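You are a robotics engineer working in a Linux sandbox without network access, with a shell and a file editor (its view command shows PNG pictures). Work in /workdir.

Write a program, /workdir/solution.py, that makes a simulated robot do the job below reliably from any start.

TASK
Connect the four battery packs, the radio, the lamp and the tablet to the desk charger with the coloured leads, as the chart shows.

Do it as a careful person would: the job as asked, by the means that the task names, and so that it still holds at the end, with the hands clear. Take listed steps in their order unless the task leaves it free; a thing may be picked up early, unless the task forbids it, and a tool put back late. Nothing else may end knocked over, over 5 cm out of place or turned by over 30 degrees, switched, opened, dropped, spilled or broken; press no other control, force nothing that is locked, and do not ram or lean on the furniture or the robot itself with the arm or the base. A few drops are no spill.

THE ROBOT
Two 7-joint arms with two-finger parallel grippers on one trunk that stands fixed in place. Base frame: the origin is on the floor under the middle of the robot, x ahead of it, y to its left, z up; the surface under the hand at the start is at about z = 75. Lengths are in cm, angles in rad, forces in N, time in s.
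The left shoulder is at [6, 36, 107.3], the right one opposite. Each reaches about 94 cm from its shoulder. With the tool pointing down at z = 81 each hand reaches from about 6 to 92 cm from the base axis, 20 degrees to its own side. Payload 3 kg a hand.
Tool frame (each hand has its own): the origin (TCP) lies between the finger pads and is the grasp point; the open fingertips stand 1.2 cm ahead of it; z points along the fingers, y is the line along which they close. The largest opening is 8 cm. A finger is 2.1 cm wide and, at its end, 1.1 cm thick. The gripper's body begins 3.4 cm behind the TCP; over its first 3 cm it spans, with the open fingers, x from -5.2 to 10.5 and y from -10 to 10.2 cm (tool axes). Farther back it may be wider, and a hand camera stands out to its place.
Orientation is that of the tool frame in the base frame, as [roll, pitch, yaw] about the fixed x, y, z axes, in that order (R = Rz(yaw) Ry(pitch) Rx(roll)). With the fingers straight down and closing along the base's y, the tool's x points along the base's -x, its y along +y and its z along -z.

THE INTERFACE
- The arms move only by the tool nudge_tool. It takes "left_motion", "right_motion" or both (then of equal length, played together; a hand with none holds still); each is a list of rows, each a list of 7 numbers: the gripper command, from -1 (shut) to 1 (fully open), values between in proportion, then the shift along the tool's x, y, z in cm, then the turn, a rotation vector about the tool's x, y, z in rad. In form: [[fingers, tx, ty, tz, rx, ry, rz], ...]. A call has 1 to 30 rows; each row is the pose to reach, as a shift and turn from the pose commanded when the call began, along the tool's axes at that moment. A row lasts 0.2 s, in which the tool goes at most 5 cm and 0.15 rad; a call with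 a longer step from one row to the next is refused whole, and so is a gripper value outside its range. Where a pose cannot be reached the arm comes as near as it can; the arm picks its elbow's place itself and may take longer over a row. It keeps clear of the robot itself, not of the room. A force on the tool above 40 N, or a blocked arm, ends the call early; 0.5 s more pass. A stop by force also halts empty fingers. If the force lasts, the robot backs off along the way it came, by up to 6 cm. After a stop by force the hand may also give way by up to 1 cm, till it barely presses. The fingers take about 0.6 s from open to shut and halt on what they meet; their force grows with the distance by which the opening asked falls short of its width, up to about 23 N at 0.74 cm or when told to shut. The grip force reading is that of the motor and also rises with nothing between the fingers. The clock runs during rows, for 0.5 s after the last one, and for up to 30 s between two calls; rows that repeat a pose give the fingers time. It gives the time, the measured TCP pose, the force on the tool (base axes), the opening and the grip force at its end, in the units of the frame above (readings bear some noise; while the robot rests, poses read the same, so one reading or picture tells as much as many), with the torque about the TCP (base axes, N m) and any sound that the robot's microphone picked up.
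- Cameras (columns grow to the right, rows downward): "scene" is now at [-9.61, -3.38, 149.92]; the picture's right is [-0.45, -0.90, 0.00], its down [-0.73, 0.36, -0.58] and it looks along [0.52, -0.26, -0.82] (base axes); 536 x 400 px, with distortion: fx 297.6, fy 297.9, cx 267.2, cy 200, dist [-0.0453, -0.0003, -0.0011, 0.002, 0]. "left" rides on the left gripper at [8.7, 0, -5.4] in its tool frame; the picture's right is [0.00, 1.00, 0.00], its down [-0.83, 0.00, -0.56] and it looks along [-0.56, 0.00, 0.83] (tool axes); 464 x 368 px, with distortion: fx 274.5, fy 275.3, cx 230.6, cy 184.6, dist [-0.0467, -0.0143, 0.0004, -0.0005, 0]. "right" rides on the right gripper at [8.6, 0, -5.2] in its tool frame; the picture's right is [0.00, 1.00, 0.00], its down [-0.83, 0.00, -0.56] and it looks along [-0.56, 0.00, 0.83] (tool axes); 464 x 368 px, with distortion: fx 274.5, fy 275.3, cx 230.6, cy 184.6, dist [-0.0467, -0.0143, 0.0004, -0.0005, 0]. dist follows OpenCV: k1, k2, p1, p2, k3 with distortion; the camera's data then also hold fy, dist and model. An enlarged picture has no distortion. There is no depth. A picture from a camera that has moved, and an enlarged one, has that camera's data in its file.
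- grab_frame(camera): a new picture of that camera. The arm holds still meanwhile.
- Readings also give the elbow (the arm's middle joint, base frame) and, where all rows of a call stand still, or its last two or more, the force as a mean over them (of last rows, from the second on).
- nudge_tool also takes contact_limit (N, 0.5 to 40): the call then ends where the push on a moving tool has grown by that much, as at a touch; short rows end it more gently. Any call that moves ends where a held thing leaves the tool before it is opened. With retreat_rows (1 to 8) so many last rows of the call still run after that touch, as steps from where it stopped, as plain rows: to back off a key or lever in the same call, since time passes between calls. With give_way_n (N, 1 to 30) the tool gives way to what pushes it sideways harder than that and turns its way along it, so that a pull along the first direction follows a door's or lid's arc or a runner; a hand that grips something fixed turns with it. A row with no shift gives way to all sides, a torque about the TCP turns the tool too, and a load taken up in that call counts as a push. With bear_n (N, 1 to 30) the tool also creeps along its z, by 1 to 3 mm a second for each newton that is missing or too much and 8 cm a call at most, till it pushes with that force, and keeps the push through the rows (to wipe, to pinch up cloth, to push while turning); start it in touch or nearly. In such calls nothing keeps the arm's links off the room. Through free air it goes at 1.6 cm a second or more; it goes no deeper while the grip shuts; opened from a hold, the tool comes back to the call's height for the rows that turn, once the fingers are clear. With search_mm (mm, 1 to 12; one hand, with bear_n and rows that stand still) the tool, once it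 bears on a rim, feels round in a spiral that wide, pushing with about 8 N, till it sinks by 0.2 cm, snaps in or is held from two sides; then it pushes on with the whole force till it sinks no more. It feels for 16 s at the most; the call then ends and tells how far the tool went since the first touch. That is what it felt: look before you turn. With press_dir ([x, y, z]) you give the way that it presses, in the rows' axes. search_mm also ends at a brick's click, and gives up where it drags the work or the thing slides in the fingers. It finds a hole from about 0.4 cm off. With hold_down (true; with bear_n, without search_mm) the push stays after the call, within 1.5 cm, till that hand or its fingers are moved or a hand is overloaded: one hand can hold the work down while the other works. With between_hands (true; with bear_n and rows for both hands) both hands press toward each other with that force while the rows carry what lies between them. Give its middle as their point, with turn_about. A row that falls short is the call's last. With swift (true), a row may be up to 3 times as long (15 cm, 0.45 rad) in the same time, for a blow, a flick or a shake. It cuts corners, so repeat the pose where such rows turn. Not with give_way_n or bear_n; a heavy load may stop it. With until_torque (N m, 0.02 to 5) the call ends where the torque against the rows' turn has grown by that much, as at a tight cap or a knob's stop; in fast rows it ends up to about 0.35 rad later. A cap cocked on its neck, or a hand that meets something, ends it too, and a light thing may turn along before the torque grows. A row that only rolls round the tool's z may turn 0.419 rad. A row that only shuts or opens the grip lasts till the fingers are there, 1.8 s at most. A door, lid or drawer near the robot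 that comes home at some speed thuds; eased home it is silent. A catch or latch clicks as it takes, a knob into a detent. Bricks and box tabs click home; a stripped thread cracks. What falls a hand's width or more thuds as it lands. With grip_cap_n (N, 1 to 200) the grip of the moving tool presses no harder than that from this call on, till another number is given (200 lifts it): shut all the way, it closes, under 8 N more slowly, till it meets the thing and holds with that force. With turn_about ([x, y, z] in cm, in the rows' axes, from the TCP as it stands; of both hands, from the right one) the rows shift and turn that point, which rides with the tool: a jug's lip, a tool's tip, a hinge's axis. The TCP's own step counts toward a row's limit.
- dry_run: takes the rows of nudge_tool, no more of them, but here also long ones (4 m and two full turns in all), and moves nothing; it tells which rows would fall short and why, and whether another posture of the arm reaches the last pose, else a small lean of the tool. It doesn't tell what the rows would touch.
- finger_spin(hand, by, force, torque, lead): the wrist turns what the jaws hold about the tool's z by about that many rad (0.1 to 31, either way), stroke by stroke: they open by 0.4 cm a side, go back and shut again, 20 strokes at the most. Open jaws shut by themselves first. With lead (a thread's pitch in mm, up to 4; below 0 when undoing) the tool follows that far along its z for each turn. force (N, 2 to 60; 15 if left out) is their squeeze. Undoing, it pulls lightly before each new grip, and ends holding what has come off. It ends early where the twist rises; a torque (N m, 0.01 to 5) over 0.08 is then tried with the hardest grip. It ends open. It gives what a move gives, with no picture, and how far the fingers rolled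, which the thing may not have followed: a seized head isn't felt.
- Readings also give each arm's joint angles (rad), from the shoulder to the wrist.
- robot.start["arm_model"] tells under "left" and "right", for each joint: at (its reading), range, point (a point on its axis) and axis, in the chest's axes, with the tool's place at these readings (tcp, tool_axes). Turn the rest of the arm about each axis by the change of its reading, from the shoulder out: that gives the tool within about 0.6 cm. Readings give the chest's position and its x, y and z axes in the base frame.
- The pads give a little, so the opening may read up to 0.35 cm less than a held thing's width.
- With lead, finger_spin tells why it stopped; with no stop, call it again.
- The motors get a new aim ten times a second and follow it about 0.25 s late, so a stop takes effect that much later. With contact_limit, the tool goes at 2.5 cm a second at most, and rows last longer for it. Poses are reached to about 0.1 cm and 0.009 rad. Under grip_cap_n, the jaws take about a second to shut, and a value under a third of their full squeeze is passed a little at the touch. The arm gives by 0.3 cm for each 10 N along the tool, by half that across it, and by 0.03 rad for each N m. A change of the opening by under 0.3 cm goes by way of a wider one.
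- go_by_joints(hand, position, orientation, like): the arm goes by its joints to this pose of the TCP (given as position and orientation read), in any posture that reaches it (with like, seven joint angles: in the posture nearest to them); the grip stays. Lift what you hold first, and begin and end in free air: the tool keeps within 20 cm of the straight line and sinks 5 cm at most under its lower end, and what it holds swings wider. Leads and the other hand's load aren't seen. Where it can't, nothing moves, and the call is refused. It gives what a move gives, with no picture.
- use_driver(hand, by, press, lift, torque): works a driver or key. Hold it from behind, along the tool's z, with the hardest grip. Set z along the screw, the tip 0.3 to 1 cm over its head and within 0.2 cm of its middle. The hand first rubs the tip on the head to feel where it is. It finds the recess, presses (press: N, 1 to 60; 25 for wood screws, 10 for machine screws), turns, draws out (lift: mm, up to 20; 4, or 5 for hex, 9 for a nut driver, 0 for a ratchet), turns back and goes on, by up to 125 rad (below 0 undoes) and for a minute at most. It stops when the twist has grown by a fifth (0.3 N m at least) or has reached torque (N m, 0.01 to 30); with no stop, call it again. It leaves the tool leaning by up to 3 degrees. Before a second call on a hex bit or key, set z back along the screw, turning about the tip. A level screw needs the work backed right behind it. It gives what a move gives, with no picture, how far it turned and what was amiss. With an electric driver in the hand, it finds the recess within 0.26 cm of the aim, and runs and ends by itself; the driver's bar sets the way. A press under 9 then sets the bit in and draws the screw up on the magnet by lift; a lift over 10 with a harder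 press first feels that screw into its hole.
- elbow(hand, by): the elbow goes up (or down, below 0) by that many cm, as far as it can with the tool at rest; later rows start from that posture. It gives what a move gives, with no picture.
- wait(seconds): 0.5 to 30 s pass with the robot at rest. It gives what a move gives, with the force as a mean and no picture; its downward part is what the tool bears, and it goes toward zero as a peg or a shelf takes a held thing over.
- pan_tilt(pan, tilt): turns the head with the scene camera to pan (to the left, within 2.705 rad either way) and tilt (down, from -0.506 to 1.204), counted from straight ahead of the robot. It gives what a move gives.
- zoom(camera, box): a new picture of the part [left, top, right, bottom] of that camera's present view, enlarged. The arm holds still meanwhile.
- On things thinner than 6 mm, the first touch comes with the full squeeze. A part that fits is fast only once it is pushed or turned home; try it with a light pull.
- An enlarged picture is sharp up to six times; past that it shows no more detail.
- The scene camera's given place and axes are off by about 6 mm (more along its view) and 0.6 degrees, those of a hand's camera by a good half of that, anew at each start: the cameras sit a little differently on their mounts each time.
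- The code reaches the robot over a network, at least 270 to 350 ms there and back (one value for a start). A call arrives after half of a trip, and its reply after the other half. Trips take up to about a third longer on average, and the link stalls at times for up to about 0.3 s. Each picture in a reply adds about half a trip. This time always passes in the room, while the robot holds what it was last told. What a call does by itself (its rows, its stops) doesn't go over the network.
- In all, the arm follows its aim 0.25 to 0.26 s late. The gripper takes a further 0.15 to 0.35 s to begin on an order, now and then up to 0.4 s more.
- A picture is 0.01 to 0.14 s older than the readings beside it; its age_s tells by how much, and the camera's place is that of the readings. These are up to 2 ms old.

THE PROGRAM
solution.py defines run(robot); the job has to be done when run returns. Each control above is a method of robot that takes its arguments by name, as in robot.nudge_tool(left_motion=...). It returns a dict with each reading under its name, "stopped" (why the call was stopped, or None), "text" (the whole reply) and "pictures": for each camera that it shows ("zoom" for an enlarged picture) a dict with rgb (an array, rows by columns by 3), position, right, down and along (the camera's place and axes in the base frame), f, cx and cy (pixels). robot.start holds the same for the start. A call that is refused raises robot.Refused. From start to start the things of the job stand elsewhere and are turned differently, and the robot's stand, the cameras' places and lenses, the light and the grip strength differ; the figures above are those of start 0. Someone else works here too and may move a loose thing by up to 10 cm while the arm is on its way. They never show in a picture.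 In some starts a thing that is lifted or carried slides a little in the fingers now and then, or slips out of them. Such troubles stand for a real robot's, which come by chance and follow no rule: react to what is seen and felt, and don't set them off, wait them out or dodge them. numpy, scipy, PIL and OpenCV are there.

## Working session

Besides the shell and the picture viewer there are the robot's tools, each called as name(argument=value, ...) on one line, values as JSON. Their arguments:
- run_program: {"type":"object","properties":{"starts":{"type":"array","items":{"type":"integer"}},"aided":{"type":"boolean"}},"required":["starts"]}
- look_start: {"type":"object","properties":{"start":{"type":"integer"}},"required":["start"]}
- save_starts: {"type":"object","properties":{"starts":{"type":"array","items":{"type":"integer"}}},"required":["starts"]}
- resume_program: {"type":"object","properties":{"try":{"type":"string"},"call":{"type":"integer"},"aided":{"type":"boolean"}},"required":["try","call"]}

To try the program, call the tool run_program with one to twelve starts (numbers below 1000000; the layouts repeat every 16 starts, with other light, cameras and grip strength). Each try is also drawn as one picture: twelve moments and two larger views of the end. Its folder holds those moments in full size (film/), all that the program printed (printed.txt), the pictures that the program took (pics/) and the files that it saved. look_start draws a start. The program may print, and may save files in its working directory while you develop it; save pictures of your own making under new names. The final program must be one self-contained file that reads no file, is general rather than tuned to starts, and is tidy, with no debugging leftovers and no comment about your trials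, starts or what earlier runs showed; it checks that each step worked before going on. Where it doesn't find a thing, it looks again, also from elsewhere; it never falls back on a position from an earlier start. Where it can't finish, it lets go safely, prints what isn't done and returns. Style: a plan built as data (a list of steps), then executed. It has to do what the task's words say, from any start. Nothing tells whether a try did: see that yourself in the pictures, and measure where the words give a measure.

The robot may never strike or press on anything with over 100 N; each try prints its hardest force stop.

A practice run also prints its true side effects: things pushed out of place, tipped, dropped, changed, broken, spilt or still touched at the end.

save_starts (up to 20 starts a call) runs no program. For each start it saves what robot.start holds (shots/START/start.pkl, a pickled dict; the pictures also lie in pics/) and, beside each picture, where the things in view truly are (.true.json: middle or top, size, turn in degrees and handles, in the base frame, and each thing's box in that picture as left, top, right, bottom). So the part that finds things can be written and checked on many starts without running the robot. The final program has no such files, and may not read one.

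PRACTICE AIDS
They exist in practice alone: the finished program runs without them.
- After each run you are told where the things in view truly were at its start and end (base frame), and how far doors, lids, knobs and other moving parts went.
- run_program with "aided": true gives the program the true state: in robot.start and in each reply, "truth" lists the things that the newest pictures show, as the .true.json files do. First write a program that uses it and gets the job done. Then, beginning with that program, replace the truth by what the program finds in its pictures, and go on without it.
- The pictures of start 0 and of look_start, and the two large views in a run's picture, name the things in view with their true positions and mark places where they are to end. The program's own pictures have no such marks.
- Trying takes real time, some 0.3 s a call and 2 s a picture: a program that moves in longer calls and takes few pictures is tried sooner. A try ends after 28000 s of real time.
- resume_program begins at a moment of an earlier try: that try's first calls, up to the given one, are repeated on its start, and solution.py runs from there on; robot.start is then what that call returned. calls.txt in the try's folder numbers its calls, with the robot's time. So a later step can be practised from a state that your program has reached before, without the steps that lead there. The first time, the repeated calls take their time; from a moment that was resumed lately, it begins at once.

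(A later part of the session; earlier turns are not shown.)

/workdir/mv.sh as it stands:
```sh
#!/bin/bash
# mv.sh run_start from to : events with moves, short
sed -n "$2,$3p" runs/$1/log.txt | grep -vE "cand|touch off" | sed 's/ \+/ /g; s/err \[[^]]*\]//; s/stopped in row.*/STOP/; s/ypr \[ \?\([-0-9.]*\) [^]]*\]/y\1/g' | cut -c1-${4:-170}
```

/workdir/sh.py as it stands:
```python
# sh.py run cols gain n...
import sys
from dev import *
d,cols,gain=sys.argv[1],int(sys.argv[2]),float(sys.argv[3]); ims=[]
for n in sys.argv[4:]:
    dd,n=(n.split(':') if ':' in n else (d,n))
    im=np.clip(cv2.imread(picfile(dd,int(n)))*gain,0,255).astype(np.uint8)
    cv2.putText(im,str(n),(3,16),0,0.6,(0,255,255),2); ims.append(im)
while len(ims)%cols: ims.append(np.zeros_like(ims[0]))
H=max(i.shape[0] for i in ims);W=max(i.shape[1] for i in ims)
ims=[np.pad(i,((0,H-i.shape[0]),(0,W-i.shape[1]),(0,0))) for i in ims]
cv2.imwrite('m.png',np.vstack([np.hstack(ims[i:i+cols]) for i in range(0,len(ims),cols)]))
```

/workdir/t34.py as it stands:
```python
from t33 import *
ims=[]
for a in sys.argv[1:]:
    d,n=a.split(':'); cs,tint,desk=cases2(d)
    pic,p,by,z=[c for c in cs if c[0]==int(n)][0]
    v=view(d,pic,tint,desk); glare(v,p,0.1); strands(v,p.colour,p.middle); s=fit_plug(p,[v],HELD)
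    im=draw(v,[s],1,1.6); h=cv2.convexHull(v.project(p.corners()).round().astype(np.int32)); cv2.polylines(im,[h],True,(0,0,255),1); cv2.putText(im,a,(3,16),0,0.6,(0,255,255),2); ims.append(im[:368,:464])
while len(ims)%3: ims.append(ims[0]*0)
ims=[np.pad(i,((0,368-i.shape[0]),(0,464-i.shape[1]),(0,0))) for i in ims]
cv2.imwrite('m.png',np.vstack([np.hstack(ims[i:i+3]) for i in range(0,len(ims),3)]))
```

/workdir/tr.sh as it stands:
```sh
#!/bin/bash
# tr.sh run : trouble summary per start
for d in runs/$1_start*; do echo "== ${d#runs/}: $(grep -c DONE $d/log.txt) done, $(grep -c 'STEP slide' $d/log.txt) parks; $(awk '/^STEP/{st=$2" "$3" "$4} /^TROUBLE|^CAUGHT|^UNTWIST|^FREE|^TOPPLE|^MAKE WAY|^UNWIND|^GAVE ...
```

run_program(starts=[192,193,188,190,189,191,184,175,172,157,150,151])

```text
start 192: the program ran to its end; ended at 1348 s after 532 calls; force stops 0; side effects: none; picture: runs/031_start192/film.png
truly, at the start (base frame, cm): yellow charging lead middle [34.5, 1.0, 75.2]; yellow barrel plug middle [46.7, 2.2, 75.5], turned -95.0 degrees; yellow barrel plug middle [46.3, -2.6, 75.5], turned -95.0 degrees; black charging lead middle [41.4, -8.7, 75.2]; black barrel plug middle [52.7, -3.7, 75.5], turned -77.0 degrees; black barrel plug middle [53.8, -8.4, 75.5], turned -77.0 degrees; red charging lead middle [37.9, -17.7, 75.2]; red barrel plug middle [49.4, -13.0, 75.5], turned -79.0 degrees; red barrel plug middle [50.1, -17.8, 75.5], turned -80.0 degrees; blue charging lead middle [32.5, -24.7, 75.3]; blue barrel plug middle [44.0, -26.0, 75.5], turned -111.0 degrees; blue barrel plug middle [44.0, -30.7, 75.5], turned -111.0 degrees; green charging lead middle [41.9, -33.6, 75.2]; green flat plug middle [54.1, -35.8, 75.4],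 turned -111.0 degrees; green small plug middle [52.2, -40.2, 75.4], turned -112.0 degrees; orange charging lead middle [33.3, -44.0, 75.2]
truly, at the end (base frame, cm): yellow charging lead middle [44.9, -13.3, 77.0]; yellow barrel plug middle [55.3, -20.3, 78.6], turned -90.0 degrees; yellow barrel plug middle [55.3, -6.5, 78.6], turned -90.0 degrees; black charging lead middle [43.9, -7.0, 76.4]; black barrel plug middle [55.3, 0.3, 78.6], turned -90.0 degrees; black barrel plug middle [55.3, -14.5, 78.6], turned -90.0 degrees; red charging lead middle [44.5, -13.6, 76.7]; red barrel plug middle [55.3, -3.1, 78.6], turned -90.0 degrees; red barrel plug middle [55.3, -23.2, 78.6], turned -90.0 degrees; blue charging lead middle [46.4, -6.9, 77.1]; blue barrel plug middle [55.3, -17.4, 78.6], turned -90.0 degrees; blue barrel plug middle [55.3, 3.7, 78.6], turned -90.0 degrees; green charging lead middle [45.8, -46.6, 76.5]; green flat plug middle [55.2, -33.0, 78.6], turned -85.0 degrees; green small plug middle [55.1, -60.5, 78.6], turned -96.0 degrees; orange charging lead middle [45.2, -39.0, 76.7]
All leads are connected.

start 193: the program ran to its end; ended at 2084 s after 858 calls; force stops 0; side effects: none; picture: runs/031_start193/film.png
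truly, at the start (base frame, cm): yellow charging lead middle [43.0, 9.7, 75.2]; yellow barrel plug middle [55.3, 9.3, 75.5], turned -103.0 degrees; yellow barrel plug middle [54.2, 4.6, 75.5], turned -103.0 degrees; black charging lead middle [44.7, -13.6, 75.3]; black barrel plug middle [54.5, -6.2, 75.5], turned -63.0 degrees; black barrel plug middle [56.7, -10.5, 75.5], turned -63.0 degrees; red charging lead middle [33.1, -19.1, 75.3]; red barrel plug middle [45.1, -14.5, 75.5], turned -75.0 degrees; red barrel plug middle [44.5, -19.1, 75.6], turned -69.0 degrees; blue charging lead middle [41.2, -23.9, 75.3]; blue barrel plug middle [52.0, -20.5, 75.5], turned -86.0 degrees; blue barrel plug middle [54.2, -24.5, 75.5], turned -83.0 degrees; green charging lead middle [40.3, -37.5, 75.2]; green flat plug middle [52.5, -35.7, 75.4], turned -93.0 degrees; green small plug middle [52.1, -40.5, 75.4], turned -93.0 degrees; orange charging lead middle [35.2, -54.0, 75.2]
truly, at the end (base frame, cm): yellow charging lead middle [44.9, -12.9, 76.8]; yellow barrel plug middle [55.3, -20.3, 78.5], turned -90.0 degrees; yellow barrel plug middle [55.3, -6.5, 78.6], turned -90.0 degrees; black charging lead middle [44.0, -6.0, 76.5]; black barrel plug middle [55.3, 0.3, 78.5], turned -89.0 degrees; black barrel plug middle [55.3, -14.5, 78.6], turned -90.0 degrees; red charging lead middle [44.5, -13.5, 76.7]; red barrel plug middle [55.3, -3.1, 78.5], turned -90.0 degrees; red barrel plug middle [55.3, -23.2, 78.6], turned -89.0 degrees; blue charging lead middle [46.5, -7.2, 76.9]; blue barrel plug middle [55.3, -17.4, 78.6], turned -90.0 degrees; blue barrel plug middle [55.3, 3.7, 78.6], turned -89.0 degrees; green charging lead middle [46.4, -46.0, 76.7]; green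 flat plug middle [55.3, -32.9, 78.6], turned -89.0 degrees; green small plug middle [55.1, -60.5, 78.6], turned -96.0 degrees; orange charging lead middle [48.6, -37.8, 77.4]
All leads are connected.

start 188: the program ran to its end; ended at 1343 s after 589 calls; force stops 0; side effects: none; picture: runs/031_start188/film.png
truly, at the start (base frame, cm): yellow charging lead middle [40.7, 6.9, 75.2]; yellow barrel plug middle [52.6, 10.1, 75.5], turned -86.0 degrees; yellow barrel plug middle [52.9, 5.4, 75.5], turned -86.0 degrees; black charging lead middle [35.2, -8.7, 75.2]; black barrel plug middle [47.5, -8.1, 75.5], turned -99.0 degrees; black barrel plug middle [46.8, -12.9, 75.5], turned -99.0 degrees; red charging lead middle [35.9, -20.4, 75.2]; red barrel plug middle [47.6, -16.9, 75.5], turned -85.0 degrees; red barrel plug middle [48.1, -21.6, 75.5], turned -85.0 degrees; blue charging lead middle [42.7, -33.6, 75.2]; blue barrel plug middle [54.3, -32.6, 75.5], turned -84.0 degrees; blue barrel plug middle [54.8, -37.3, 75.5], turned -83.0 degrees; green charging lead middle [35.9, -38.2, 75.2]; green flat plug middle [48.2, -37.7, 75.4], turned -99.0 degrees; green small plug middle [47.4, -42.4, 75.4], turned -99.0 degrees; orange charging lead middle [32.9, -47.7, 75.2]
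truly, at the end (base frame, cm): yellow charging lead middle [44.9, -13.2, 76.8]; yellow barrel plug middle [55.3, -20.3, 78.6], turned -90.0 degrees; yellow barrel plug middle [55.3, -6.5, 78.6], turned -90.0 degrees; black charging lead middle [43.9, -7.2, 76.5]; black barrel plug middle [55.3, 0.3, 78.6], turned -90.0 degrees; black barrel plug middle [55.3, -14.5, 78.6], turned -90.0 degrees; red charging lead middle [44.5, -13.5, 76.5]; red barrel plug middle [55.3, -3.1, 78.6], turned -90.0 degrees; red barrel plug middle [55.3, -23.2, 78.5], turned -90.0 degrees; blue charging lead middle [46.1, -6.7, 77.3]; blue barrel plug middle [55.3, -17.4, 78.6], turned -90.0 degrees; blue barrel plug middle [55.3, 3.7, 78.6], turned -90.0 degrees; green charging lead middle [45.8, -46.2, 76.7]; green flat plug middle [55.3, -32.9, 78.6], turned -90.0 degrees; green small plug middle [55.1, -60.5, 78.6], turned -97.0 degrees; orange charging lead middle [45.2, -39.4, 76.5]
All leads are connected.

start 190: the program ran to its end; ended at 1460 s after 613 calls; force stops 0; side effects: none; picture: runs/031_start190/film.png
truly, at the start (base frame, cm): yellow charging lead middle [29.6, 4.8, 75.2]; yellow barrel plug middle [39.1, 11.1, 75.5], turned -69.0 degrees; yellow barrel plug middle [42.1, 8.2, 75.5], turned -73.0 degrees; black charging lead middle [31.9, -0.7, 76.4]; black barrel plug middle [43.7, 2.8, 75.7], turned -73.0 degrees; black barrel plug middle [43.9, -2.0, 75.5], turned -100.0 degrees; red charging lead middle [41.8, -0.8, 75.2]; red barrel plug middle [53.2, 3.5, 75.5], turned -80.0 degrees; red barrel plug middle [54.1, -1.2, 75.5], turned -80.0 degrees; blue charging lead middle [38.6, -17.9, 75.2]; blue barrel plug middle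 [50.6, -15.0, 75.5], turned -87.0 degrees; blue barrel plug middle [50.8, -19.7, 75.5], turned -87.0 degrees; green charging lead middle [39.1, -27.9, 75.2]; green flat plug middle [50.9, -24.6, 75.4], turned -86.0 degrees; green small plug middle [51.1, -29.4, 75.4], turned -86.0 degrees; orange charging lead middle [31.2, -36.0, 75.2]
truly, at the end (base frame, cm): yellow charging lead middle [45.0, -3.9, 76.9]; yellow barrel plug middle [55.3, -10.3, 78.6], turned -90.0 degrees; yellow barrel plug middle [55.3, 3.5, 78.6], turned -90.0 degrees; black charging lead middle [43.9, 2.2, 76.6]; black barrel plug middle [55.3, 10.3, 78.6], turned -90.0 degrees; black barrel plug middle [55.3, -4.5, 78.6], turned 70.0 degrees; red charging lead middle [44.9, -0.9, 76.6]; red barrel plug middle [55.2, 6.9, 78.6], turned -90.0 degrees; red barrel plug middle [55.2, -13.2, 78.6], turned -89.0 degrees; blue charging lead middle [46.9, 2.8, 77.9]; blue barrel plug middle [55.3, -7.4, 78.5], turned -2.0 degrees; blue barrel plug middle [55.3, 13.7, 78.6], turned -124.0 degrees; green charging lead middle [45.9, -36.3, 76.5]; green flat plug middle [55.3, -22.9, 78.6], turned -90.0 degrees; green small plug middle [55.1, -50.5, 78.6], turned -97.0 degrees; orange charging lead middle [45.1, -29.4, 76.6]
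All leads are connected.

start 189: the program ran to its end; ended at 2319 s after 924 calls; force stops 0; side effects: none; picture: runs/031_start189/film.png
truly, at the start (base frame, cm): yellow charging lead middle [54.9, 9.8, 75.2]; yellow barrel plug middle [67.1, 12.1, 75.5], turned -91.0 degrees; yellow barrel plug middle [67.0, 7.3, 75.5], turned -91.0 degrees; black charging lead middle [54.1, 3.4, 75.2]; black barrel plug middle [66.4, 3.8, 75.5], turned -99.0 degrees; black barrel plug middle [65.6, -0.9, 75.5], turned -99.0 degrees; red charging lead middle [55.4, -4.7, 76.5]; red barrel plug middle [67.4, -2.7, 75.5], turned -103.0 degrees; red barrel plug middle [67.1, -7.5, 75.5], turned -46.0 degrees; blue charging lead middle [54.4, -9.7, 75.3]; blue barrel plug middle [65.9, -14.3, 75.5], turned -125.0 degrees; blue barrel plug middle [63.1, -18.2, 75.5], turned -123.0 degrees; green charging lead middle [56.8, -29.5, 75.2]; green flat plug middle [69.0, -28.0, 75.4], turned -94.0 degrees; green small plug middle [68.6, -32.8, 75.4], turned -94.0 degrees; orange charging lead middle [52.5, -44.0, 75.2]
truly, at the end (base frame, cm): yellow charging lead middle [64.9, -2.9, 77.0]; yellow barrel plug middle [75.3, -10.2, 78.6], turned -91.0 degrees; yellow barrel plug middle [75.3, 3.5, 78.6], turned -90.0 degrees; black charging lead middle [63.9, 2.8, 76.4]; black barrel plug middle [75.3, 10.3, 78.6], turned -89.0 degrees; black barrel plug middle [75.2, -4.4, 78.6], turned -92.0 degrees; red charging lead middle [66.5, -2.8, 77.6]; red barrel plug middle [75.3, -13.2, 78.6], turned 76.0 degrees; red barrel plug middle [75.3, 6.9, 78.6], turned -40.0 degrees; blue charging lead middle [64.7, 3.3, 76.9]; blue barrel plug middle [75.3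, -7.4, 78.6], turned -90.0 degrees; blue barrel plug middle [75.3, 13.7, 78.6], turned -90.0 degrees; green charging lead middle [65.7, -36.5, 76.7]; green flat plug middle [75.2, -23.0, 78.6], turned -86.0 degrees; green small plug middle [75.1, -50.5, 78.6], turned -97.0 degrees; orange charging lead middle [65.2, -29.2, 76.7]
pack 1: the lead or the hand caught on something
All leads are connected.

start 191: the program ran to its end; ended at 1488 s after 590 calls; force stops 1, the hardest at 40 N; side effects: none; picture: runs/031_start191/film.png
truly, at the start (base frame, cm): yellow charging lead middle [50.8, 4.6, 75.2]; yellow barrel plug middle [63.0, 6.4, 75.5], turned -92.0 degrees; yellow barrel plug middle [62.8, 1.6, 75.5], turned -92.0 degrees; black charging lead middle [47.0, -8.7, 75.4]; black barrel plug middle [57.9, -2.8, 75.6], turned -70.0 degrees; black barrel plug middle [59.1, -7.2, 75.6], turned -71.0 degrees; red charging lead middle [52.8, -8.5, 75.2]; red barrel plug middle [64.2, -13.2, 75.5], turned -125.0 degrees; red barrel plug middle [61.5, -17.1, 75.5], turned -123.0 degrees; blue charging lead middle [47.7, -24.4, 75.2]; blue barrel plug middle [59.6, -21.3, 75.5], turned -86.0 degrees; blue barrel plug middle [59.9, -26.1, 75.5], turned -86.0 degrees; green charging lead middle [44.4, -33.8, 75.3]; green flat plug middle [56.9, -33.6, 75.4], turned -96.0 degrees; green small plug middle [55.4, -38.2, 75.5], turned -101.0 degrees; orange charging lead middle [51.9, -33.5, 75.4]
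truly, at the end (base frame, cm): yellow charging lead middle [54.9, -8.1, 76.8]; yellow barrel plug middle [65.3, -15.3, 78.6], turned -90.0 degrees; yellow barrel plug middle [65.3, -1.5, 78.6], turned -90.0 degrees; black charging lead middle [54.1, -1.6, 76.3]; black barrel plug middle [65.3, 5.3, 78.6], turned -90.0 degrees; black barrel plug middle [65.3, -9.5, 78.6], turned -91.0 degrees; red charging lead middle [57.3, -7.9, 76.8]; red barrel plug middle [65.3, -18.2, 78.6], turned -90.0 degrees; red barrel plug middle [65.3, 1.9, 78.6], turned -90.0 degrees; blue charging lead middle [56.4, -1.9, 77.2]; blue barrel plug middle [65.3, -12.4, 78.6], turned -90.0 degrees; blue barrel plug middle [65.3, 8.7, 78.6], turned -90.0 degrees; green charging lead middle [57.2, -40.0, 77.5]; green flat plug middle [65.3, -27.8, 78.6], turned 89.0 degrees; green small plug middle [65.1, -55.5, 78.6], turned 83.0 degrees; orange charging lead middle [55.6, -34.8, 76.6]
All leads are connected.

start 184: the program ran to its end; ended at 1479 s after 610 calls; force stops 0; side effects: none; picture: runs/031_start184/film.png
truly, at the start (base frame, cm): yellow charging lead middle [45.0, 11.6, 75.3]; yellow barrel plug middle [56.6, 15.7, 75.5], turned -82.0 degrees; yellow barrel plug middle [57.3, 11.0, 75.6], turned -82.0 degrees; black charging lead middle [40.8, -6.2, 74.9]; black barrel plug middle [53.5, -3.3, 75.5], turned -87.0 degrees; black barrel plug middle [52.1, -9.7, 75.6], turned -89.0 degrees; red charging lead middle [54.6, 7.0, 75.2]; red barrel plug middle [66.4, 3.4, 75.5], turned -118.0 degrees; red barrel plug middle [64.1, -0.8, 75.5], turned -118.0 degrees; blue charging lead middle [51.9, -9.0, 75.2]; blue barrel plug middle [64.0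, -8.5, 75.5], turned -101.0 degrees; blue barrel plug middle [63.7, -13.4, 75.5], turned -96.0 degrees; green charging lead middle [51.9, -22.9, 75.3]; green flat plug middle [62.9, -19.6, 75.4], turned -97.0 degrees; green small plug middle [64.8, -24.6, 75.4], turned -87.0 degrees; orange charging lead middle [44.6, -24.9, 75.2]
truly, at the end (base frame, cm): yellow charging lead middle [58.9, 2.6, 76.4]; yellow barrel plug middle [70.3, 8.5, 78.5], turned -90.0 degrees; yellow barrel plug middle [70.3, -5.3, 78.6], turned -90.0 degrees; black charging lead middle [60.8, 8.7, 78.4]; black barrel plug middle [70.3, 0.5, 78.6], turned 90.0 degrees; black barrel plug middle [70.3, 15.3, 78.5], turned -1.0 degrees; red charging lead middle [59.5, 1.7, 76.4]; red barrel plug middle [70.3, 11.9, 78.5], turned -90.0 degrees; red barrel plug middle [70.3, -8.2, 78.6], turned -91.0 degrees; blue charging lead middle [61.7, 8.5, 77.3]; blue barrel plug middle [70.3, -2.4, 78.6], turned -90.0 degrees; blue barrel plug middle [70.3, 18.7, 78.6], turned -90.0 degrees; green charging lead middle [60.7, -31.7, 76.5]; green flat plug middle [70.2, -18.1, 78.5], turned -83.0 degrees; green small plug middle [70.1, -45.5, 78.6], turned -96.0 degrees; orange charging lead middle [60.2, -24.0, 76.6]
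All leads are connected.

start 175: the program ran to its end; ended at 1417 s after 587 calls; force stops 0; side effects: none; picture: runs/031_start175/film.png
truly, at the start (base frame, cm): yellow charging lead middle [50.8, 4.6, 75.2]; yellow barrel plug middle [63.0, 6.4, 75.5], turned -92.0 degrees; yellow barrel plug middle [62.8, 1.6, 75.5], turned -92.0 degrees; black charging lead middle [47.0, -8.7, 75.4]; black barrel plug middle [57.9, -2.8, 75.6], turned -70.0 degrees; black barrel plug middle [59.1, -7.2, 75.6], turned -71.0 degrees; red charging lead middle [52.8, -8.5, 75.2]; red barrel plug middle [64.2, -13.2, 75.5], turned -125.0 degrees; red barrel plug middle [61.5, -17.1, 75.5], turned -123.0 degrees; blue charging lead middle [47.7, -24.4, 75.2]; blue barrel plug middle [59.6, -21.3, 75.5], turned -86.0 degrees; blue barrel plug middle [59.9, -26.1, 75.5], turned -86.0 degrees; green charging lead middle [44.4, -33.8, 75.3]; green flat plug middle [56.9, -33.6, 75.4], turned -96.0 degrees; green small plug middle [55.4, -38.2, 75.5], turned -101.0 degrees; orange charging lead middle [51.9, -33.5, 75.4]
truly, at the end (base frame, cm): yellow charging lead middle [54.6, -5.9, 77.1]; yellow barrel plug middle [65.3, -15.3, 78.6], turned -90.0 degrees; yellow barrel plug middle [65.3, -1.5, 78.5], turned -90.0 degrees; black charging lead middle [53.8, -3.3, 76.9]; black barrel plug middle [65.1, 5.2, 78.6], turned -88.0 degrees; black barrel plug middle [65.3, -9.5, 78.6], turned -90.0 degrees; red charging lead middle [56.7, -6.1, 77.9]; red barrel plug middle [65.3, 1.9, 78.6], turned -90.0 degrees; red barrel plug middle [65.3, -18.2, 78.6], turned -90.0 degrees; blue charging lead middle [55.2, -2.7, 77.7]; blue barrel plug middle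 [65.3, -12.4, 78.6], turned -90.0 degrees; blue barrel plug middle [65.3, 8.7, 78.6], turned -90.0 degrees; green charging lead middle [56.1, -40.9, 76.8]; green flat plug middle [65.3, -27.9, 78.6], turned -90.0 degrees; green small plug middle [65.1, -55.5, 78.5], turned -96.0 degrees; orange charging lead middle [55.7, -35.8, 76.1]
All leads are connected.

start 172: the program ran to its end; ended at 1239 s after 506 calls; force stops 0; side effects: none; picture: runs/031_start172/film.png
truly, at the start (base frame, cm): yellow charging lead middle [40.7, 6.9, 75.2]; yellow barrel plug middle [52.6, 10.1, 75.5], turned -86.0 degrees; yellow barrel plug middle [52.9, 5.3, 75.5], turned -86.0 degrees; black charging lead middle [35.2, -8.7, 75.2]; black barrel plug middle [47.5, -8.1, 75.5], turned -99.0 degrees; black barrel plug middle [46.8, -12.9, 75.5], turned -99.0 degrees; red charging lead middle [35.8, -20.4, 75.2]; red barrel plug middle [47.6, -16.9, 75.5], turned -85.0 degrees; red barrel plug middle [48.1, -21.7, 75.5], turned -85.0 degrees; blue charging lead middle [42.7, -33.6, 75.2]; blue barrel plug middle [54.3, -32.6, 75.5], turned -84.0 degrees; blue barrel plug middle [54.8, -37.3, 75.5], turned -83.0 degrees; green charging lead middle [35.9, -38.3, 75.2]; green flat plug middle [48.2, -37.7, 75.4], turned -99.0 degrees; green small plug middle [47.4, -42.4, 75.4], turned -99.0 degrees; orange charging lead middle [32.8, -47.7, 75.2]
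truly, at the end (base frame, cm): yellow charging lead middle [44.9, -13.3, 76.9]; yellow barrel plug middle [55.3, -20.3, 78.6], turned -90.0 degrees; yellow barrel plug middle [55.3, -6.5, 78.6], turned -90.0 degrees; black charging lead middle [43.9, -7.2, 76.5]; black barrel plug middle [55.3, 0.3, 78.6], turned -90.0 degrees; black barrel plug middle [55.3, -14.4, 78.6], turned -92.0 degrees; red charging lead middle [44.5, -13.6, 76.5]; red barrel plug middle [55.3, -3.1, 78.6], turned -90.0 degrees; red barrel plug middle [55.3, -23.2, 78.6], turned -90.0 degrees; blue charging lead middle [46.1, -6.8, 77.4]; blue barrel plug middle [55.3, -17.4, 78.6], turned -90.0 degrees; blue barrel plug middle [55.3, 3.7, 78.6], turned -89.0 degrees; green charging lead middle [45.8, -46.2, 76.7]; green flat plug middle [55.3, -32.9, 78.6], turned -89.0 degrees; green small plug middle [55.1, -60.5, 78.6], turned -96.0 degrees; orange charging lead middle [45.2, -39.4, 76.2]
All leads are connected.

start 157: the program ran to its end; ended at 1500 s after 625 calls; force stops 0; side effects: none; picture: runs/031_start157/film.png
truly, at the start (base frame, cm): yellow charging lead middle [54.9, 9.8, 75.2]; yellow barrel plug middle [67.1, 12.1, 75.5], turned -91.0 degrees; yellow barrel plug middle [67.0, 7.3, 75.5], turned -91.0 degrees; black charging lead middle [54.1, 3.4, 75.2]; black barrel plug middle [66.4, 3.8, 75.5], turned -99.0 degrees; black barrel plug middle [65.6, -0.9, 75.5], turned -99.0 degrees; red charging lead middle [55.4, -4.7, 76.5]; red barrel plug middle [67.4, -2.7, 75.5], turned -103.0 degrees; red barrel plug middle [67.1, -7.5, 75.5], turned -46.0 degrees; blue charging lead middle [54.4, -9.7, 75.3]; blue barrel plug middle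 [65.9, -14.3, 75.5], turned -125.0 degrees; blue barrel plug middle [63.1, -18.2, 75.5], turned -123.0 degrees; green charging lead middle [56.8, -29.5, 75.2]; green flat plug middle [69.0, -28.0, 75.4], turned -94.0 degrees; green small plug middle [68.6, -32.8, 75.4], turned -94.0 degrees; orange charging lead middle [52.5, -44.0, 75.2]
truly, at the end (base frame, cm): yellow charging lead middle [64.9, -3.4, 77.1]; yellow barrel plug middle [75.3, -10.3, 78.6], turned -90.0 degrees; yellow barrel plug middle [75.3, 3.5, 78.6], turned -90.0 degrees; black charging lead middle [64.1, 4.0, 76.4]; black barrel plug middle [75.3, 10.3, 78.6], turned -90.0 degrees; black barrel plug middle [75.3, -4.5, 78.6], turned -90.0 degrees; red charging lead middle [64.5, -3.4, 76.9]; red barrel plug middle [75.3, 6.9, 78.6], turned -90.0 degrees; red barrel plug middle [75.3, -13.2, 78.6], turned -90.0 degrees; blue charging lead middle [66.3, 2.7, 77.0]; blue barrel plug middle [75.3, -7.4, 78.6], turned -90.0 degrees; blue barrel plug middle [75.3, 13.7, 78.6], turned -90.0 degrees; green charging lead middle [65.9, -36.2, 76.7]; green flat plug middle [75.3, -22.9, 78.6], turned -90.0 degrees; green small plug middle [75.1, -50.5, 78.6], turned -96.0 degrees; orange charging lead middle [65.1, -29.5, 76.6]
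All leads are connected.

start 150: the program ran to its end; ended at 1181 s after 458 calls; force stops 0; side effects: none; picture: runs/031_start150/film.png
truly, at the start (base frame, cm): yellow charging lead middle [36.6, 10.0, 75.2]; yellow barrel plug middle [48.9, 8.7, 75.5], turned -108.0 degrees; yellow barrel plug middle [47.4, 4.1, 75.5], turned -108.0 degrees; black charging lead middle [46.7, -5.4, 75.2]; black barrel plug middle [58.8, -2.9, 75.5], turned -90.0 degrees; black barrel plug middle [58.9, -7.7, 75.5], turned -90.0 degrees; red charging lead middle [42.4, -13.7, 75.2]; red barrel plug middle [54.6, -13.0, 75.5], turned -98.0 degrees; red barrel plug middle [54.0, -17.7, 75.5], turned -98.0 degrees; blue charging lead middle [44.2, -31.3, 75.3]; blue barrel plug middle [55.6, -27.1, 75.5], turned -81.0 degrees; blue barrel plug middle [56.4, -31.9, 75.5], turned -81.0 degrees; green charging lead middle [35.3, -27.2, 75.2]; green flat plug middle [47.3, -24.3, 75.4], turned -87.0 degrees; green small plug middle [47.4, -29.1, 75.4], turned -87.0 degrees; orange charging lead middle [43.8, -42.3, 75.2]
truly, at the end (base frame, cm): yellow charging lead middle [49.8, -8.1, 76.8]; yellow barrel plug middle [60.3, -15.3, 78.5], turned -90.0 degrees; yellow barrel plug middle [60.3, -1.5, 78.5], turned -90.0 degrees; black charging lead middle [48.9, -1.3, 76.5]; black barrel plug middle [60.3, 5.3, 78.6], turned -90.0 degrees; black barrel plug middle [60.3, -9.4, 78.6], turned -92.0 degrees; red charging lead middle [49.5, -8.6, 76.7]; red barrel plug middle [60.3, 1.9, 78.6], turned -89.0 degrees; red barrel plug middle [60.3, -18.2, 78.6], turned -89.0 degrees; blue charging lead middle [50.2, -3.1, 78.3]; blue barrel plug middle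 [60.3, -12.4, 78.6], turned -90.0 degrees; blue barrel plug middle [60.3, 8.7, 78.6], turned -90.0 degrees; green charging lead middle [50.8, -41.9, 76.7]; green flat plug middle [60.3, -27.9, 78.5], turned -90.0 degrees; green small plug middle [60.1, -55.4, 78.6], turned -98.0 degrees; orange charging lead middle [50.1, -34.3, 76.7]
All leads are connected.

start 151: the program ran to its end; ended at 1292 s after 523 calls; force stops 0; side effects: none; picture: runs/031_start151/film.png
truly, at the start (base frame, cm): yellow charging lead middle [46.7, 17.2, 75.4]; yellow barrel plug middle [57.7, 23.3, 75.5], turned -69.0 degrees; yellow barrel plug middle [58.5, 18.6, 75.5], turned -75.0 degrees; black charging lead middle [45.7, 8.6, 75.4]; black barrel plug middle [57.7, 7.4, 75.5], turned -104.0 degrees; black barrel plug middle [56.7, 2.7, 75.5], turned -106.0 degrees; red charging lead middle [40.8, -5.6, 75.2]; red barrel plug middle [52.3, -2.3, 75.5], turned -84.0 degrees; red barrel plug middle [53.1, -4.8, 75.5], turned -80.0 degrees; blue charging lead middle [40.7, -11.0, 75.4]; blue barrel plug middle [53.1, -10.5, 75.5], turned -97.0 degrees; blue barrel plug middle [52.2, -15.1, 75.5], turned -101.0 degrees; green charging lead middle [41.9, -18.4, 75.2]; green flat plug middle [54.1, -20.4, 75.4], turned -110.0 degrees; green small plug middle [52.3, -24.8, 75.4], turned -110.0 degrees; orange charging lead middle [46.5, -28.3, 75.2]
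truly, at the end (base frame, cm): yellow charging lead middle [50.2, 1.8, 76.4]; yellow barrel plug middle [60.3, -5.3, 78.6], turned -90.0 degrees; yellow barrel plug middle [60.3, 8.5, 78.6], turned -90.0 degrees; black charging lead middle [49.1, 9.3, 76.5]; black barrel plug middle [60.3, 15.3, 78.6], turned -90.0 degrees; black barrel plug middle [60.3, 0.5, 78.6], turned -90.0 degrees; red charging lead middle [49.5, 1.5, 76.8]; red barrel plug middle [60.3, 11.9, 78.6], turned -90.0 degrees; red barrel plug middle [60.3, -8.2, 78.6], turned -90.0 degrees; blue charging lead middle [50.5, 7.6, 77.5]; blue barrel plug middle [60.3, -2.4, 78.6], turned -90.0 degrees; blue barrel plug middle [60.3, 18.7, 78.6], turned -90.0 degrees; green charging lead middle [50.8, -31.3, 76.6]; green flat plug middle [60.3, -18.0, 78.6], turned -87.0 degrees; green small plug middle [60.1, -45.5, 78.6], turned -96.0 degrees; orange charging lead middle [50.6, -24.7, 76.3]
All leads are connected.
```

```bash
cd /workdir; ./tr.sh 031 200; grep -c searched runs/031_start*/log.txt | tr '\n' ' ' | sed 's/runs.031_start//g; s/.log.txt//g'
```

```text
== 031_start150: 14 done, 4 parks; 
   522 deliver pack 3: plug needs a better grip; 
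== 031_start151: 14 done, 6 parks; 
   388 slide_back pack 4: MAKE WAY pack 3 2.5; 
   977 deliver tablet green: plug needs a better grip; 
== 031_start157: 14 done, 9 parks; 
   454 slide_back port C: MAKE WAY pack 1 1.9; 
   706 deliver pack 2: MAKE WAY pack 4 5.8; 
   725 slide_back pack 4: FREE; 
   904 deliver pack 3: plug lies out of hand's re; 
   1089 deliver lamp orange: plug lies out of hand's re; 
== 031_start172: 14 done, 4 parks; 
   343 slide_back port C: MAKE WAY pack 3 2.0; 
   543 deliver pack 3: fingers don't hold it alon; 
   1013 deliver tablet green: CAUGHT; CAUGHT; lead or hand caught on som; 
== 031_start175: 14 done, 7 parks; 
   660 deliver pack 4: FREE; CAUGHT; FREE; CAUGHT; lead or hand caught on som; FREE; CAUGHT; FREE; CAUGHT; lead or hand caught on som; FREE; 
   985 deliver lamp orange: MAKE WAY port C 2.6; 
   1145 deliver tablet green: CAUGHT; CAUGHT; lead or hand caught on som; 
== 031_start184: 14 done, 7 parks; 
   764 deliver port 1: plug lies out of hand's re; in drag something is under; FREE; plug needs a better grip; plug needs a better grip; FREE; 
   1020 deliver pack 2: plug needs a better grip; 
== 031_start188: 14 done, 6 parks; 
   335 slide_back port C: MAKE WAY pack 3 2.0; 
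   364 slide_back pack 3: arm can't get there clear ; arm can't get there clear ; arm can't get there clear ; 
== 031_start189: 15 done, 13 parks; 
   450 slide_back port C: MAKE WAY pack 1 1.8; 
   504 deliver port B: plug needs a better grip; 
   602 deliver radio purple: plug needs a better grip; 
   779 deliver lamp orange: plug lies out of hand's re; 
   1009 deliver tablet green: MAKE WAY pack 3 1.9; 
   1027 slide_back pack 3: FREE; lead or hand caught on som; FREE; lead or hand caught on som; FREE; MAKE WAY pack 4 3.8; 
   1110 slide_back pack 4: FREE; 
   1183 deliver pack 1: fingers don't hold it alon; CAUGHT; CAUGHT; lead or hand caught on som; CAUGHT; CAUGHT; lead or hand caught on som; CAUGHT; CAUGHT; lead or hand caught on som; CAUGHT; CAUGHT; 
   1714 deliver port 4: plug didn't snap in; FREE; 
== 031_start190: 14 done, 10 parks; 
   459 slide_back pack 1: MAKE WAY port 2 3.7; 
   548 deliver pack 3: MAKE WAY port 2 4.6; 
   712 deliver pack 2: CAUGHT; CAUGHT; lead or hand caught on som; MAKE WAY port 2 6.3; 
   791 slide_back port 2: FREE; 
== 031_start191: 14 done, 8 parks; 
   895 deliver lamp orange: MAKE WAY port C 6.2; 
   913 slide_back port C: FREE; 
   972 deliver radio purple: MAKE WAY tablet 2.3; 
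   992 slide_back tablet green: FREE; 
   1111 deliver tablet green: arm can't get there clear ; UNTWIST; plug stands on its side; UNTWIST; plug stands on its side; 
== 031_start192: 14 done, 8 parks; 
   417 slide_back pack 3: MAKE WAY pack 4 2.0; 
   678 deliver tablet green: MAKE WAY port 3 1.7; 
== 031_start193: 15 done, 18 parks; 
   409 slide_back port 3: MAKE WAY pack 4 8.6; 
   502 deliver port 1: MAKE WAY pack 4 3.5; 
   863 deliver pack 3: fingers don't hold it alon; something is under fingers; 
   1089 deliver port 3: MAKE WAY tablet 2.2; 
   1106 slide_back tablet green: FREE; lead or hand caught on som; lead or hand caught on som; lead or hand caught on som; 
   1225 deliver lamp orange: MAKE WAY tablet 1.6; 
   1245 slide_back tablet green: lead or hand caught on som; lead or hand caught on som; POP; lead or hand caught on som; 
   1485 slide_back port A: MAKE WAY port A 2.3; lead or hand caught on som; lead or hand caught on som; 
   1729 deliver port A: plug lies out of hand's re; 
150:1 151:1 157:0 172:0 175:1 184:1 188:1 189:2 190:1 191:0 192:0 193:2 
```

```bash
cd /workdir && n=$(grep -nE "40 N|above 40|force" runs/031_start191/log.txt | head -1 | cut -d: -f1); grep -nE "F \[[^]]*[0-9]{2}\.[0-9]" runs/031_start191/log.txt | cut -c1-260 | sed 's/ \+/ /g' | head -5; echo $n; ./mv.sh 031_start191 1100 1135 190
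```

```text
156
 swing 0 0.26 [ 59.58 -54.35 80.23]
 1282s reach [ 59.6 -54.23 80.32] [-0.11 0.15 0.9 ]  F [-0.2, -0.4, -1.2] w 1.17 q [0.9, 1.1, -1.1, 2.3, 2.7, 0.8, -2.1] 
 1284s push_in [ 62.5 -55.01 79.41] [-0.11 0.15 0.88]  F [-1.7, 2.1, 4.0] w 1.17 q [0.9, 1.2, -1.1, 2.2, 2.7, 0.8, -2.0] STOP
 1287s push_in [ 59.51 -54.99 79.4 ] [-0.11 0.15 0.88]  F [-0.4, 0.9, 0.7] w 1.17 q [0.9, 1.1, -1.1, 2.3, 2.7, 0.8, -2.1] 
 swing 0 0.82 [ 53.47 -53.12 83.05]
 1292s reach [ 53.5 -53.21 82.96] [ 0. -0.01 -0.1 ]  F [-0.5, 0.6, -0.1] w 1.17 q [0.9, 0.9, -1.2, 2.2, 1.1, 1.0, -1.0] 
 1294s reach [ 53.51 -53.22 82.96] [ 0. -0.01 -0.1 ]  F [0.3, 0.9, -1.0] w 1.17 q [0.9, 0.9, -1.2, 2.2, 1.1, 1.0, -1.0] 
 PIC 91 look
 held green small [ 54.25 -53.18 80.68] y0.01 m0.00 -> green small [ 54.15 -53.16 80.55] y0. m0.96 by [ 0.06 0.02 -0.16]
 patch 0.84 lean 5
 swing 0 0.03 [ 59.46 -54.31 80.22]
TROUBLE the arm can't get there clear of the wall and of itself
 1299s reach [ 52.88 -51.55 79.21] [ 0. -0.01 0.45]  F [0.5, 0.8, -0.3] w 1.17 q [0.9, 0.8, -1.1, 2.4, 2.0, 0.7, -1.7] 
 1302s lower [ 52.86 -51.49 77.2 ] [ 0. -0. 0.45]  F [0.6, 0.4, 0.4] w 1.17 q [0.9, 0.9, -1.0, 2.4, 2.1, 0.7, -1.8] STOP
 1304s let_go [ 52.86 -51.49 77.2 ] [ 0. -0.01 0.45]  F [0.0, -0.1, -0.1] w 2.11 q [0.9, 0.9, -1.0, 2.4, 2.1, 0.7, -1.8] 
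 1306s let_go [ 52.81 -51.52 79.34] [ 0. -0.01 0.45]  F [0.1, -0.2, 0.5] w 2.11 q [0.9, 0.8, -1.1, 2.4, 2.0, 0.7, -1.7] 
STEP deliver tablet green misses 0
 1307s look_down [ 52.78 -51.52 83.01] [ 0. -0.01 0.45]  F [0.6, -0.3, 0.5] w 2.11 q [1.0, 0.7, -1.2, 2.5, 1.9, 0.7, -1.7] 
 1311s reach [ 52.78 -51.53 83.05] [ 0. -0. -0.11]  F [0.5, 0.2, 0.5] w 7.96 q [0.9, 0.9, -1.2, 2.3, 1.1, 1.0, -1.0] 
 1313s reach [ 55.9 -51.49 91.65] [-0. 0. -0.25]  F [-0.3, 0.5, -0.1] w 7.96 q [0.9, 0.9, -1.4, 2.1, 0.8, 1.3, -0.8] 
 PIC 92 look
 found {'tablet': green small [ 54.28 -51.58 75.53] y0.04 m0.94}
 grasp green small [ 54.28 -51.58 75.53] y0.04 m0.94 ([0.0, 0.55, 0.0, 2.05, 0.0, 1.2, 0.0], 1.26)
 1318s reach [ 52.17 -51.74 81.16] [0.04 0. 0.55]  F [0.8, 1.4, -0.3] w 2.51 q [0.9, 0.7, -1.1, 2.5, 2.1, 0.7, -1.9] 
 PIC 93 look
 second look green small [ 54.24 -51.55 75.71] y0.05 m0.82 green small [ 54.21 -51.55 75.76] y0.06 m0.82
 grasp green small [ 54.24 -51.55 75.71] y0.05 m0.82 ([0.0, 0.55, 0.0, 2.05, 0.0, 1.2, 0.0], 1.26)
 1321s close_on [ 52.14 -51.68 78.12] [0.05 0. 0.55]  F [0.2, 0.2, -0.7] w 2.51 q [0.8, 0.8, -1.0, 2.4, 2.2, 0.7, -2.0] 
 1324s settle [ 52.17 -51.67 76.85] [0.05 0. 0.55]  F [-0.5, -0.6, -0.1] w 2.51 q [0.8, 0.8, -1.0, 2.4, 2.2, 0.7, -2.0] 
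 1325s settle [ 52.27 -51.73 76.78] [0.05 0. 0.55]  F [-0.9, -0.7, -0.2] w 2.51 q [0.8, 0.8, -1.0, 2.4, 2.2, 0.7, -2.0] 
 1328s close_on [ 52.28 -51.64 76.77] [ 0.05 -0.01 0.55]  F [-0.1, -0.5, -1.1] w 0.81 q [0.8, 0.8, -1.0, 2.4, 2.2, 0.8, -2.0] 
```

```bash
cd /workdir && ./mv.sh 031_start191 1078 1100 190; sed -n 156p runs/031_start191/log.txt | cut -c1-330| sed 's/ \+/ /g'; grep -o "stopped in row[^[]*" runs/031_start191/log.txt | sed 's/[0-9.]\+/N/g' | sort | uniq -c; grep -n "stopped in row" runs/031_start191/log.txt | grep -v "contact_limit\|touch\|push" | cut -c1-330 | sed 's/ \+/ /g' | head
```

```text
 found {'tablet': green small [ 47.78 -43.59 75.45] y-0.69 m0.94}
 grasp green small [ 47.78 -43.59 75.45] y-0.69 m0.94 ([0.0, 0.55, 0.0, 2.05, 0.0, 1.2, 0.0], 1.26)
 swing 1 0.84 [ 46.21 -42.28 81.22]
 1250s reach [ 48.9 -42.52 91.66] [ 0. -0. -0.24]  F [0.2, -1.2, 0.7] w 2.54 q [1.4, 0.7, -1.5, 2.4, 0.7, 1.1, -0.7] 
 1251s reach [ 48.77 -42.59 91.77] [ 0. -0. -0.24]  F [0.2, -0.4, 0.5] w 2.54 q [1.4, 0.8, -1.6, 2.4, 0.8, 1.2, -0.8] 
 1255s reach [ 46.21 -42.34 81.29] [-0.7 0. 0.55]  F [0.7, 0.0, -0.5] w 2.54 q [1.6, 1.1, -1.1, 2.6, 2.1, 0.4, -0.6] 
 PIC 89 look
 second look green small [ 47.71 -43.61 75.7 ] y-0.7 m0.54 green small [ 47.65 -43.51 75.68] y-0.65 m0.82
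 grasp green small [ 47.65 -43.51 75.68] y-0.65 m0.82 ([0.0, 0.55, 0.0, 2.05, 0.0, 1.2, 0.0], 1.26)
 1258s close_on [ 46.07 -42.34 78.61] [-0.65 0. 0.55]  F [0.2, 0.2, 0.3] w 2.54 q [1.5, 1.2, -1.1, 2.6, 2.2, 0.5, -0.7] 
 1261s settle [ 46.12 -42.28 76.96] [-0.66 -0.01 0.55]  F [0.2, -0.5, -0.4] w 2.54 q [1.5, 1.2, -1.0, 2.6, 2.3, 0.5, -0.7] 
 1262s settle [ 46.09 -42.37 76.97] [-0.65 0. 0.55]  F [-0.5, 0.0, 0.5] w 2.54 q [1.5, 1.2, -1.0, 2.6, 2.3, 0.5, -0.7] 
 1264s close_on [ 46.1 -42.36 76.97] [-0.65 0. 0.55]  F [-0.4, -0.2, 0.1] w 1.22 q [1.5, 1.2, -1.0, 2.6, 2.3, 0.5, -0.7] 
 1266s pick [ 45.97 -42.31 78.86] [-0.64 0. 0.55]  F [0.2, -1.0, -0.2] w 1.22 q [1.5, 1.1, -1.1, 2.6, 2.2, 0.5, -0.7] 
 1271s reach [ 46.05 -42.32 83. ] [-0. 0. -0.11]  F [1.0, -0.6, 0.3] w 1.22 q [1.4, 0.9, -1.4, 2.5, 1.2, 1.0, -0.9] 
 1278s reach [ 53.49 -53.02 82.98] [-0. 0. -0.11]  F [-0.6, 0.0, -0.5] w 1.22 q [0.9, 1.0, -1.2, 2.2, 1.1, 1.0, -1.0] 
 PIC 90 look
 held green small [ 54.24 -53.03 80.78] y-0.01 m0.00 -> green small [ 54.22 -53.01 80.7 ] y-0.01 m0.95 by [ 0.05 0.02 -0.07]
 patch 0.93 lean 5
 swing 0 0.26 [ 59.58 -54.35 80.23]
 155s lower [ 46.21 -39.54 76.73] [-0. -0. 0.01] err [-0.06 -0.02 0.36] F [-0.6, -0.8, 0.2] w 1.16 q [1.2, 0.8, -1.0, 2.5, 1.4, 0.7, -1.0] stopped in row 6 (right hand): the force on the tool changed by as much as was asked; the commanded pose now l 
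     16 stopped in row N (right hand): the force on the tool changed by as much as was asked; the commanded pose now  
      5 stopped in row N (right hand): the force on the tool changed by as much as was asked; the commanded pose now l 
      1 stopped in row N (right hand): the force on the tool passed its limit at N N (the readings are from after the 
156: 155s lower [ 46.21 -39.54 76.73] [-0. -0. 0.01] err [-0.06 -0.02 0.36] F [-0.6, -0.8, 0.2] w 1.16 q [1.2, 0.8, -1.0, 2.5, 1.4, 0.7, -1.0] stopped in row 6 (right hand): the force on the tool changed by as much as was asked; the commanded pose now l 
178: 188s lower [ 40.75 -29.88 76.79] [-0.01 -0. -0. ] err [-0.02 0.14 0.6 ] F [-0.1, -0.1, 0.9] w 1.47 q [1.5, 0.7, -1.0, 2.7, 1.5, 0.6, -0.8] stopped in row 7 (right hand): the force on the tool changed by as much as was asked; the commanded pose now l 
295: 345s lower [ 46.77 -14.55 76.76] [-0. -0. 0.45] err [-0. -0.03 0.05] F [-0.1, -0.2, 0.3] w 1.0 q [1.9, 1.0, -1.0, 2.4, 2.0, 0.4, -0.7] stopped in row 7 (right hand): the force on the tool changed by as much as was asked; the commanded pose now l 
592: 575s settle [ 50.36 -15.7 76.51] [-1.01 0. 0.35] err [ 0.02 -0.04 -0.12] F [-0.7, -0.3, 0.4] w 2.35 q [1.8, 1.1, -1.1, 2.3, 1.2, 0.7, 0.9] stopped in row 10 (right hand): the force on the tool changed by as much as was asked; the commanded pose now 
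869: 926s settle [ 56.05 -35.29 76.64] [ 0.19 -0. 0.55] err [-0.04 -0.1 -0.08] F [-0.5, 0.4, 1.2] w 2.51 q [1.1, 0.8, -0.9, 2.4, 2.3, 0.6, -1.9] stopped in row 10 (right hand): the force on the tool changed by as much as was asked; the commanded pose now 
999: 1123s lower [ 45.72 -42.56 76.67] [0.01 0. 0.05] err [-0.05 -0.04 0.46] F [-0.1, 0.5, 0.1] w 1.2 q [1.1, 0.8, -1.0, 2.6, 1.5, 0.6, -1.2] stopped in row 7 (right hand): the force on the tool changed by as much as was asked; the commanded pose now l 
1113: 1302s lower [ 52.86 -51.49 77.2 ] [ 0. -0. 0.45] err [0.09 0.03 0.63] F [0.6, 0.4, 0.4] w 1.17 q [0.9, 0.9, -1.0, 2.4, 2.1, 0.7, -1.8] stopped in row 9 (right hand): the force on the tool changed by as much as was asked; the commanded pose now l 
```

```bash
cd /workdir && n=$(grep -n "passed its limit" runs/031_start191/log.txt | cut -d: -f1); echo $n; ./mv.sh 031_start191 $((n-14)) $((n+4)) 190; python t34.py 031_start191:90 031_start191:91 >/dev/null; cp m.png m1.png; python sh.py 031_start191 3 1.3 88 89 90
```

```text
1102
 grasp green small [ 47.65 -43.51 75.68] y-0.65 m0.82 ([0.0, 0.55, 0.0, 2.05, 0.0, 1.2, 0.0], 1.26)
 1258s close_on [ 46.07 -42.34 78.61] [-0.65 0. 0.55]  F [0.2, 0.2, 0.3] w 2.54 q [1.5, 1.2, -1.1, 2.6, 2.2, 0.5, -0.7] 
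 1261s settle [ 46.12 -42.28 76.96] [-0.66 -0.01 0.55]  F [0.2, -0.5, -0.4] w 2.54 q [1.5, 1.2, -1.0, 2.6, 2.3, 0.5, -0.7] 
 1262s settle [ 46.09 -42.37 76.97] [-0.65 0. 0.55]  F [-0.5, 0.0, 0.5] w 2.54 q [1.5, 1.2, -1.0, 2.6, 2.3, 0.5, -0.7] 
 1264s close_on [ 46.1 -42.36 76.97] [-0.65 0. 0.55]  F [-0.4, -0.2, 0.1] w 1.22 q [1.5, 1.2, -1.0, 2.6, 2.3, 0.5, -0.7] 
 1266s pick [ 45.97 -42.31 78.86] [-0.64 0. 0.55]  F [0.2, -1.0, -0.2] w 1.22 q [1.5, 1.1, -1.1, 2.6, 2.2, 0.5, -0.7] 
 1271s reach [ 46.05 -42.32 83. ] [-0. 0. -0.11]  F [1.0, -0.6, 0.3] w 1.22 q [1.4, 0.9, -1.4, 2.5, 1.2, 1.0, -0.9] 
 1278s reach [ 53.49 -53.02 82.98] [-0. 0. -0.11]  F [-0.6, 0.0, -0.5] w 1.22 q [0.9, 1.0, -1.2, 2.2, 1.1, 1.0, -1.0] 
 PIC 90 look
 held green small [ 54.24 -53.03 80.78] y-0.01 m0.00 -> green small [ 54.22 -53.01 80.7 ] y-0.01 m0.95 by [ 0.05 0.02 -0.07]
 patch 0.93 lean 5
 swing 0 0.26 [ 59.58 -54.35 80.23]
 1282s reach [ 59.6 -54.23 80.32] [-0.11 0.15 0.9 ]  F [-0.2, -0.4, -1.2] w 1.17 q [0.9, 1.1, -1.1, 2.3, 2.7, 0.8, -2.1] 
 1284s push_in [ 62.5 -55.01 79.41] [-0.11 0.15 0.88]  F [-1.7, 2.1, 4.0] w 1.17 q [0.9, 1.2, -1.1, 2.2, 2.7, 0.8, -2.0] STOP
 1287s push_in [ 59.51 -54.99 79.4 ] [-0.11 0.15 0.88]  F [-0.4, 0.9, 0.7] w 1.17 q [0.9, 1.1, -1.1, 2.3, 2.7, 0.8, -2.1] 
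 swing 0 0.82 [ 53.47 -53.12 83.05]
 1292s reach [ 53.5 -53.21 82.96] [ 0. -0.01 -0.1 ]  F [-0.5, 0.6, -0.1] w 1.17 q [0.9, 0.9, -1.2, 2.2, 1.1, 1.0, -1.0] 
 1294s reach [ 53.51 -53.22 82.96] [ 0. -0.01 -0.1 ]  F [0.3, 0.9, -1.0] w 1.17 q [0.9, 0.9, -1.2, 2.2, 1.1, 1.0, -1.0] 
```

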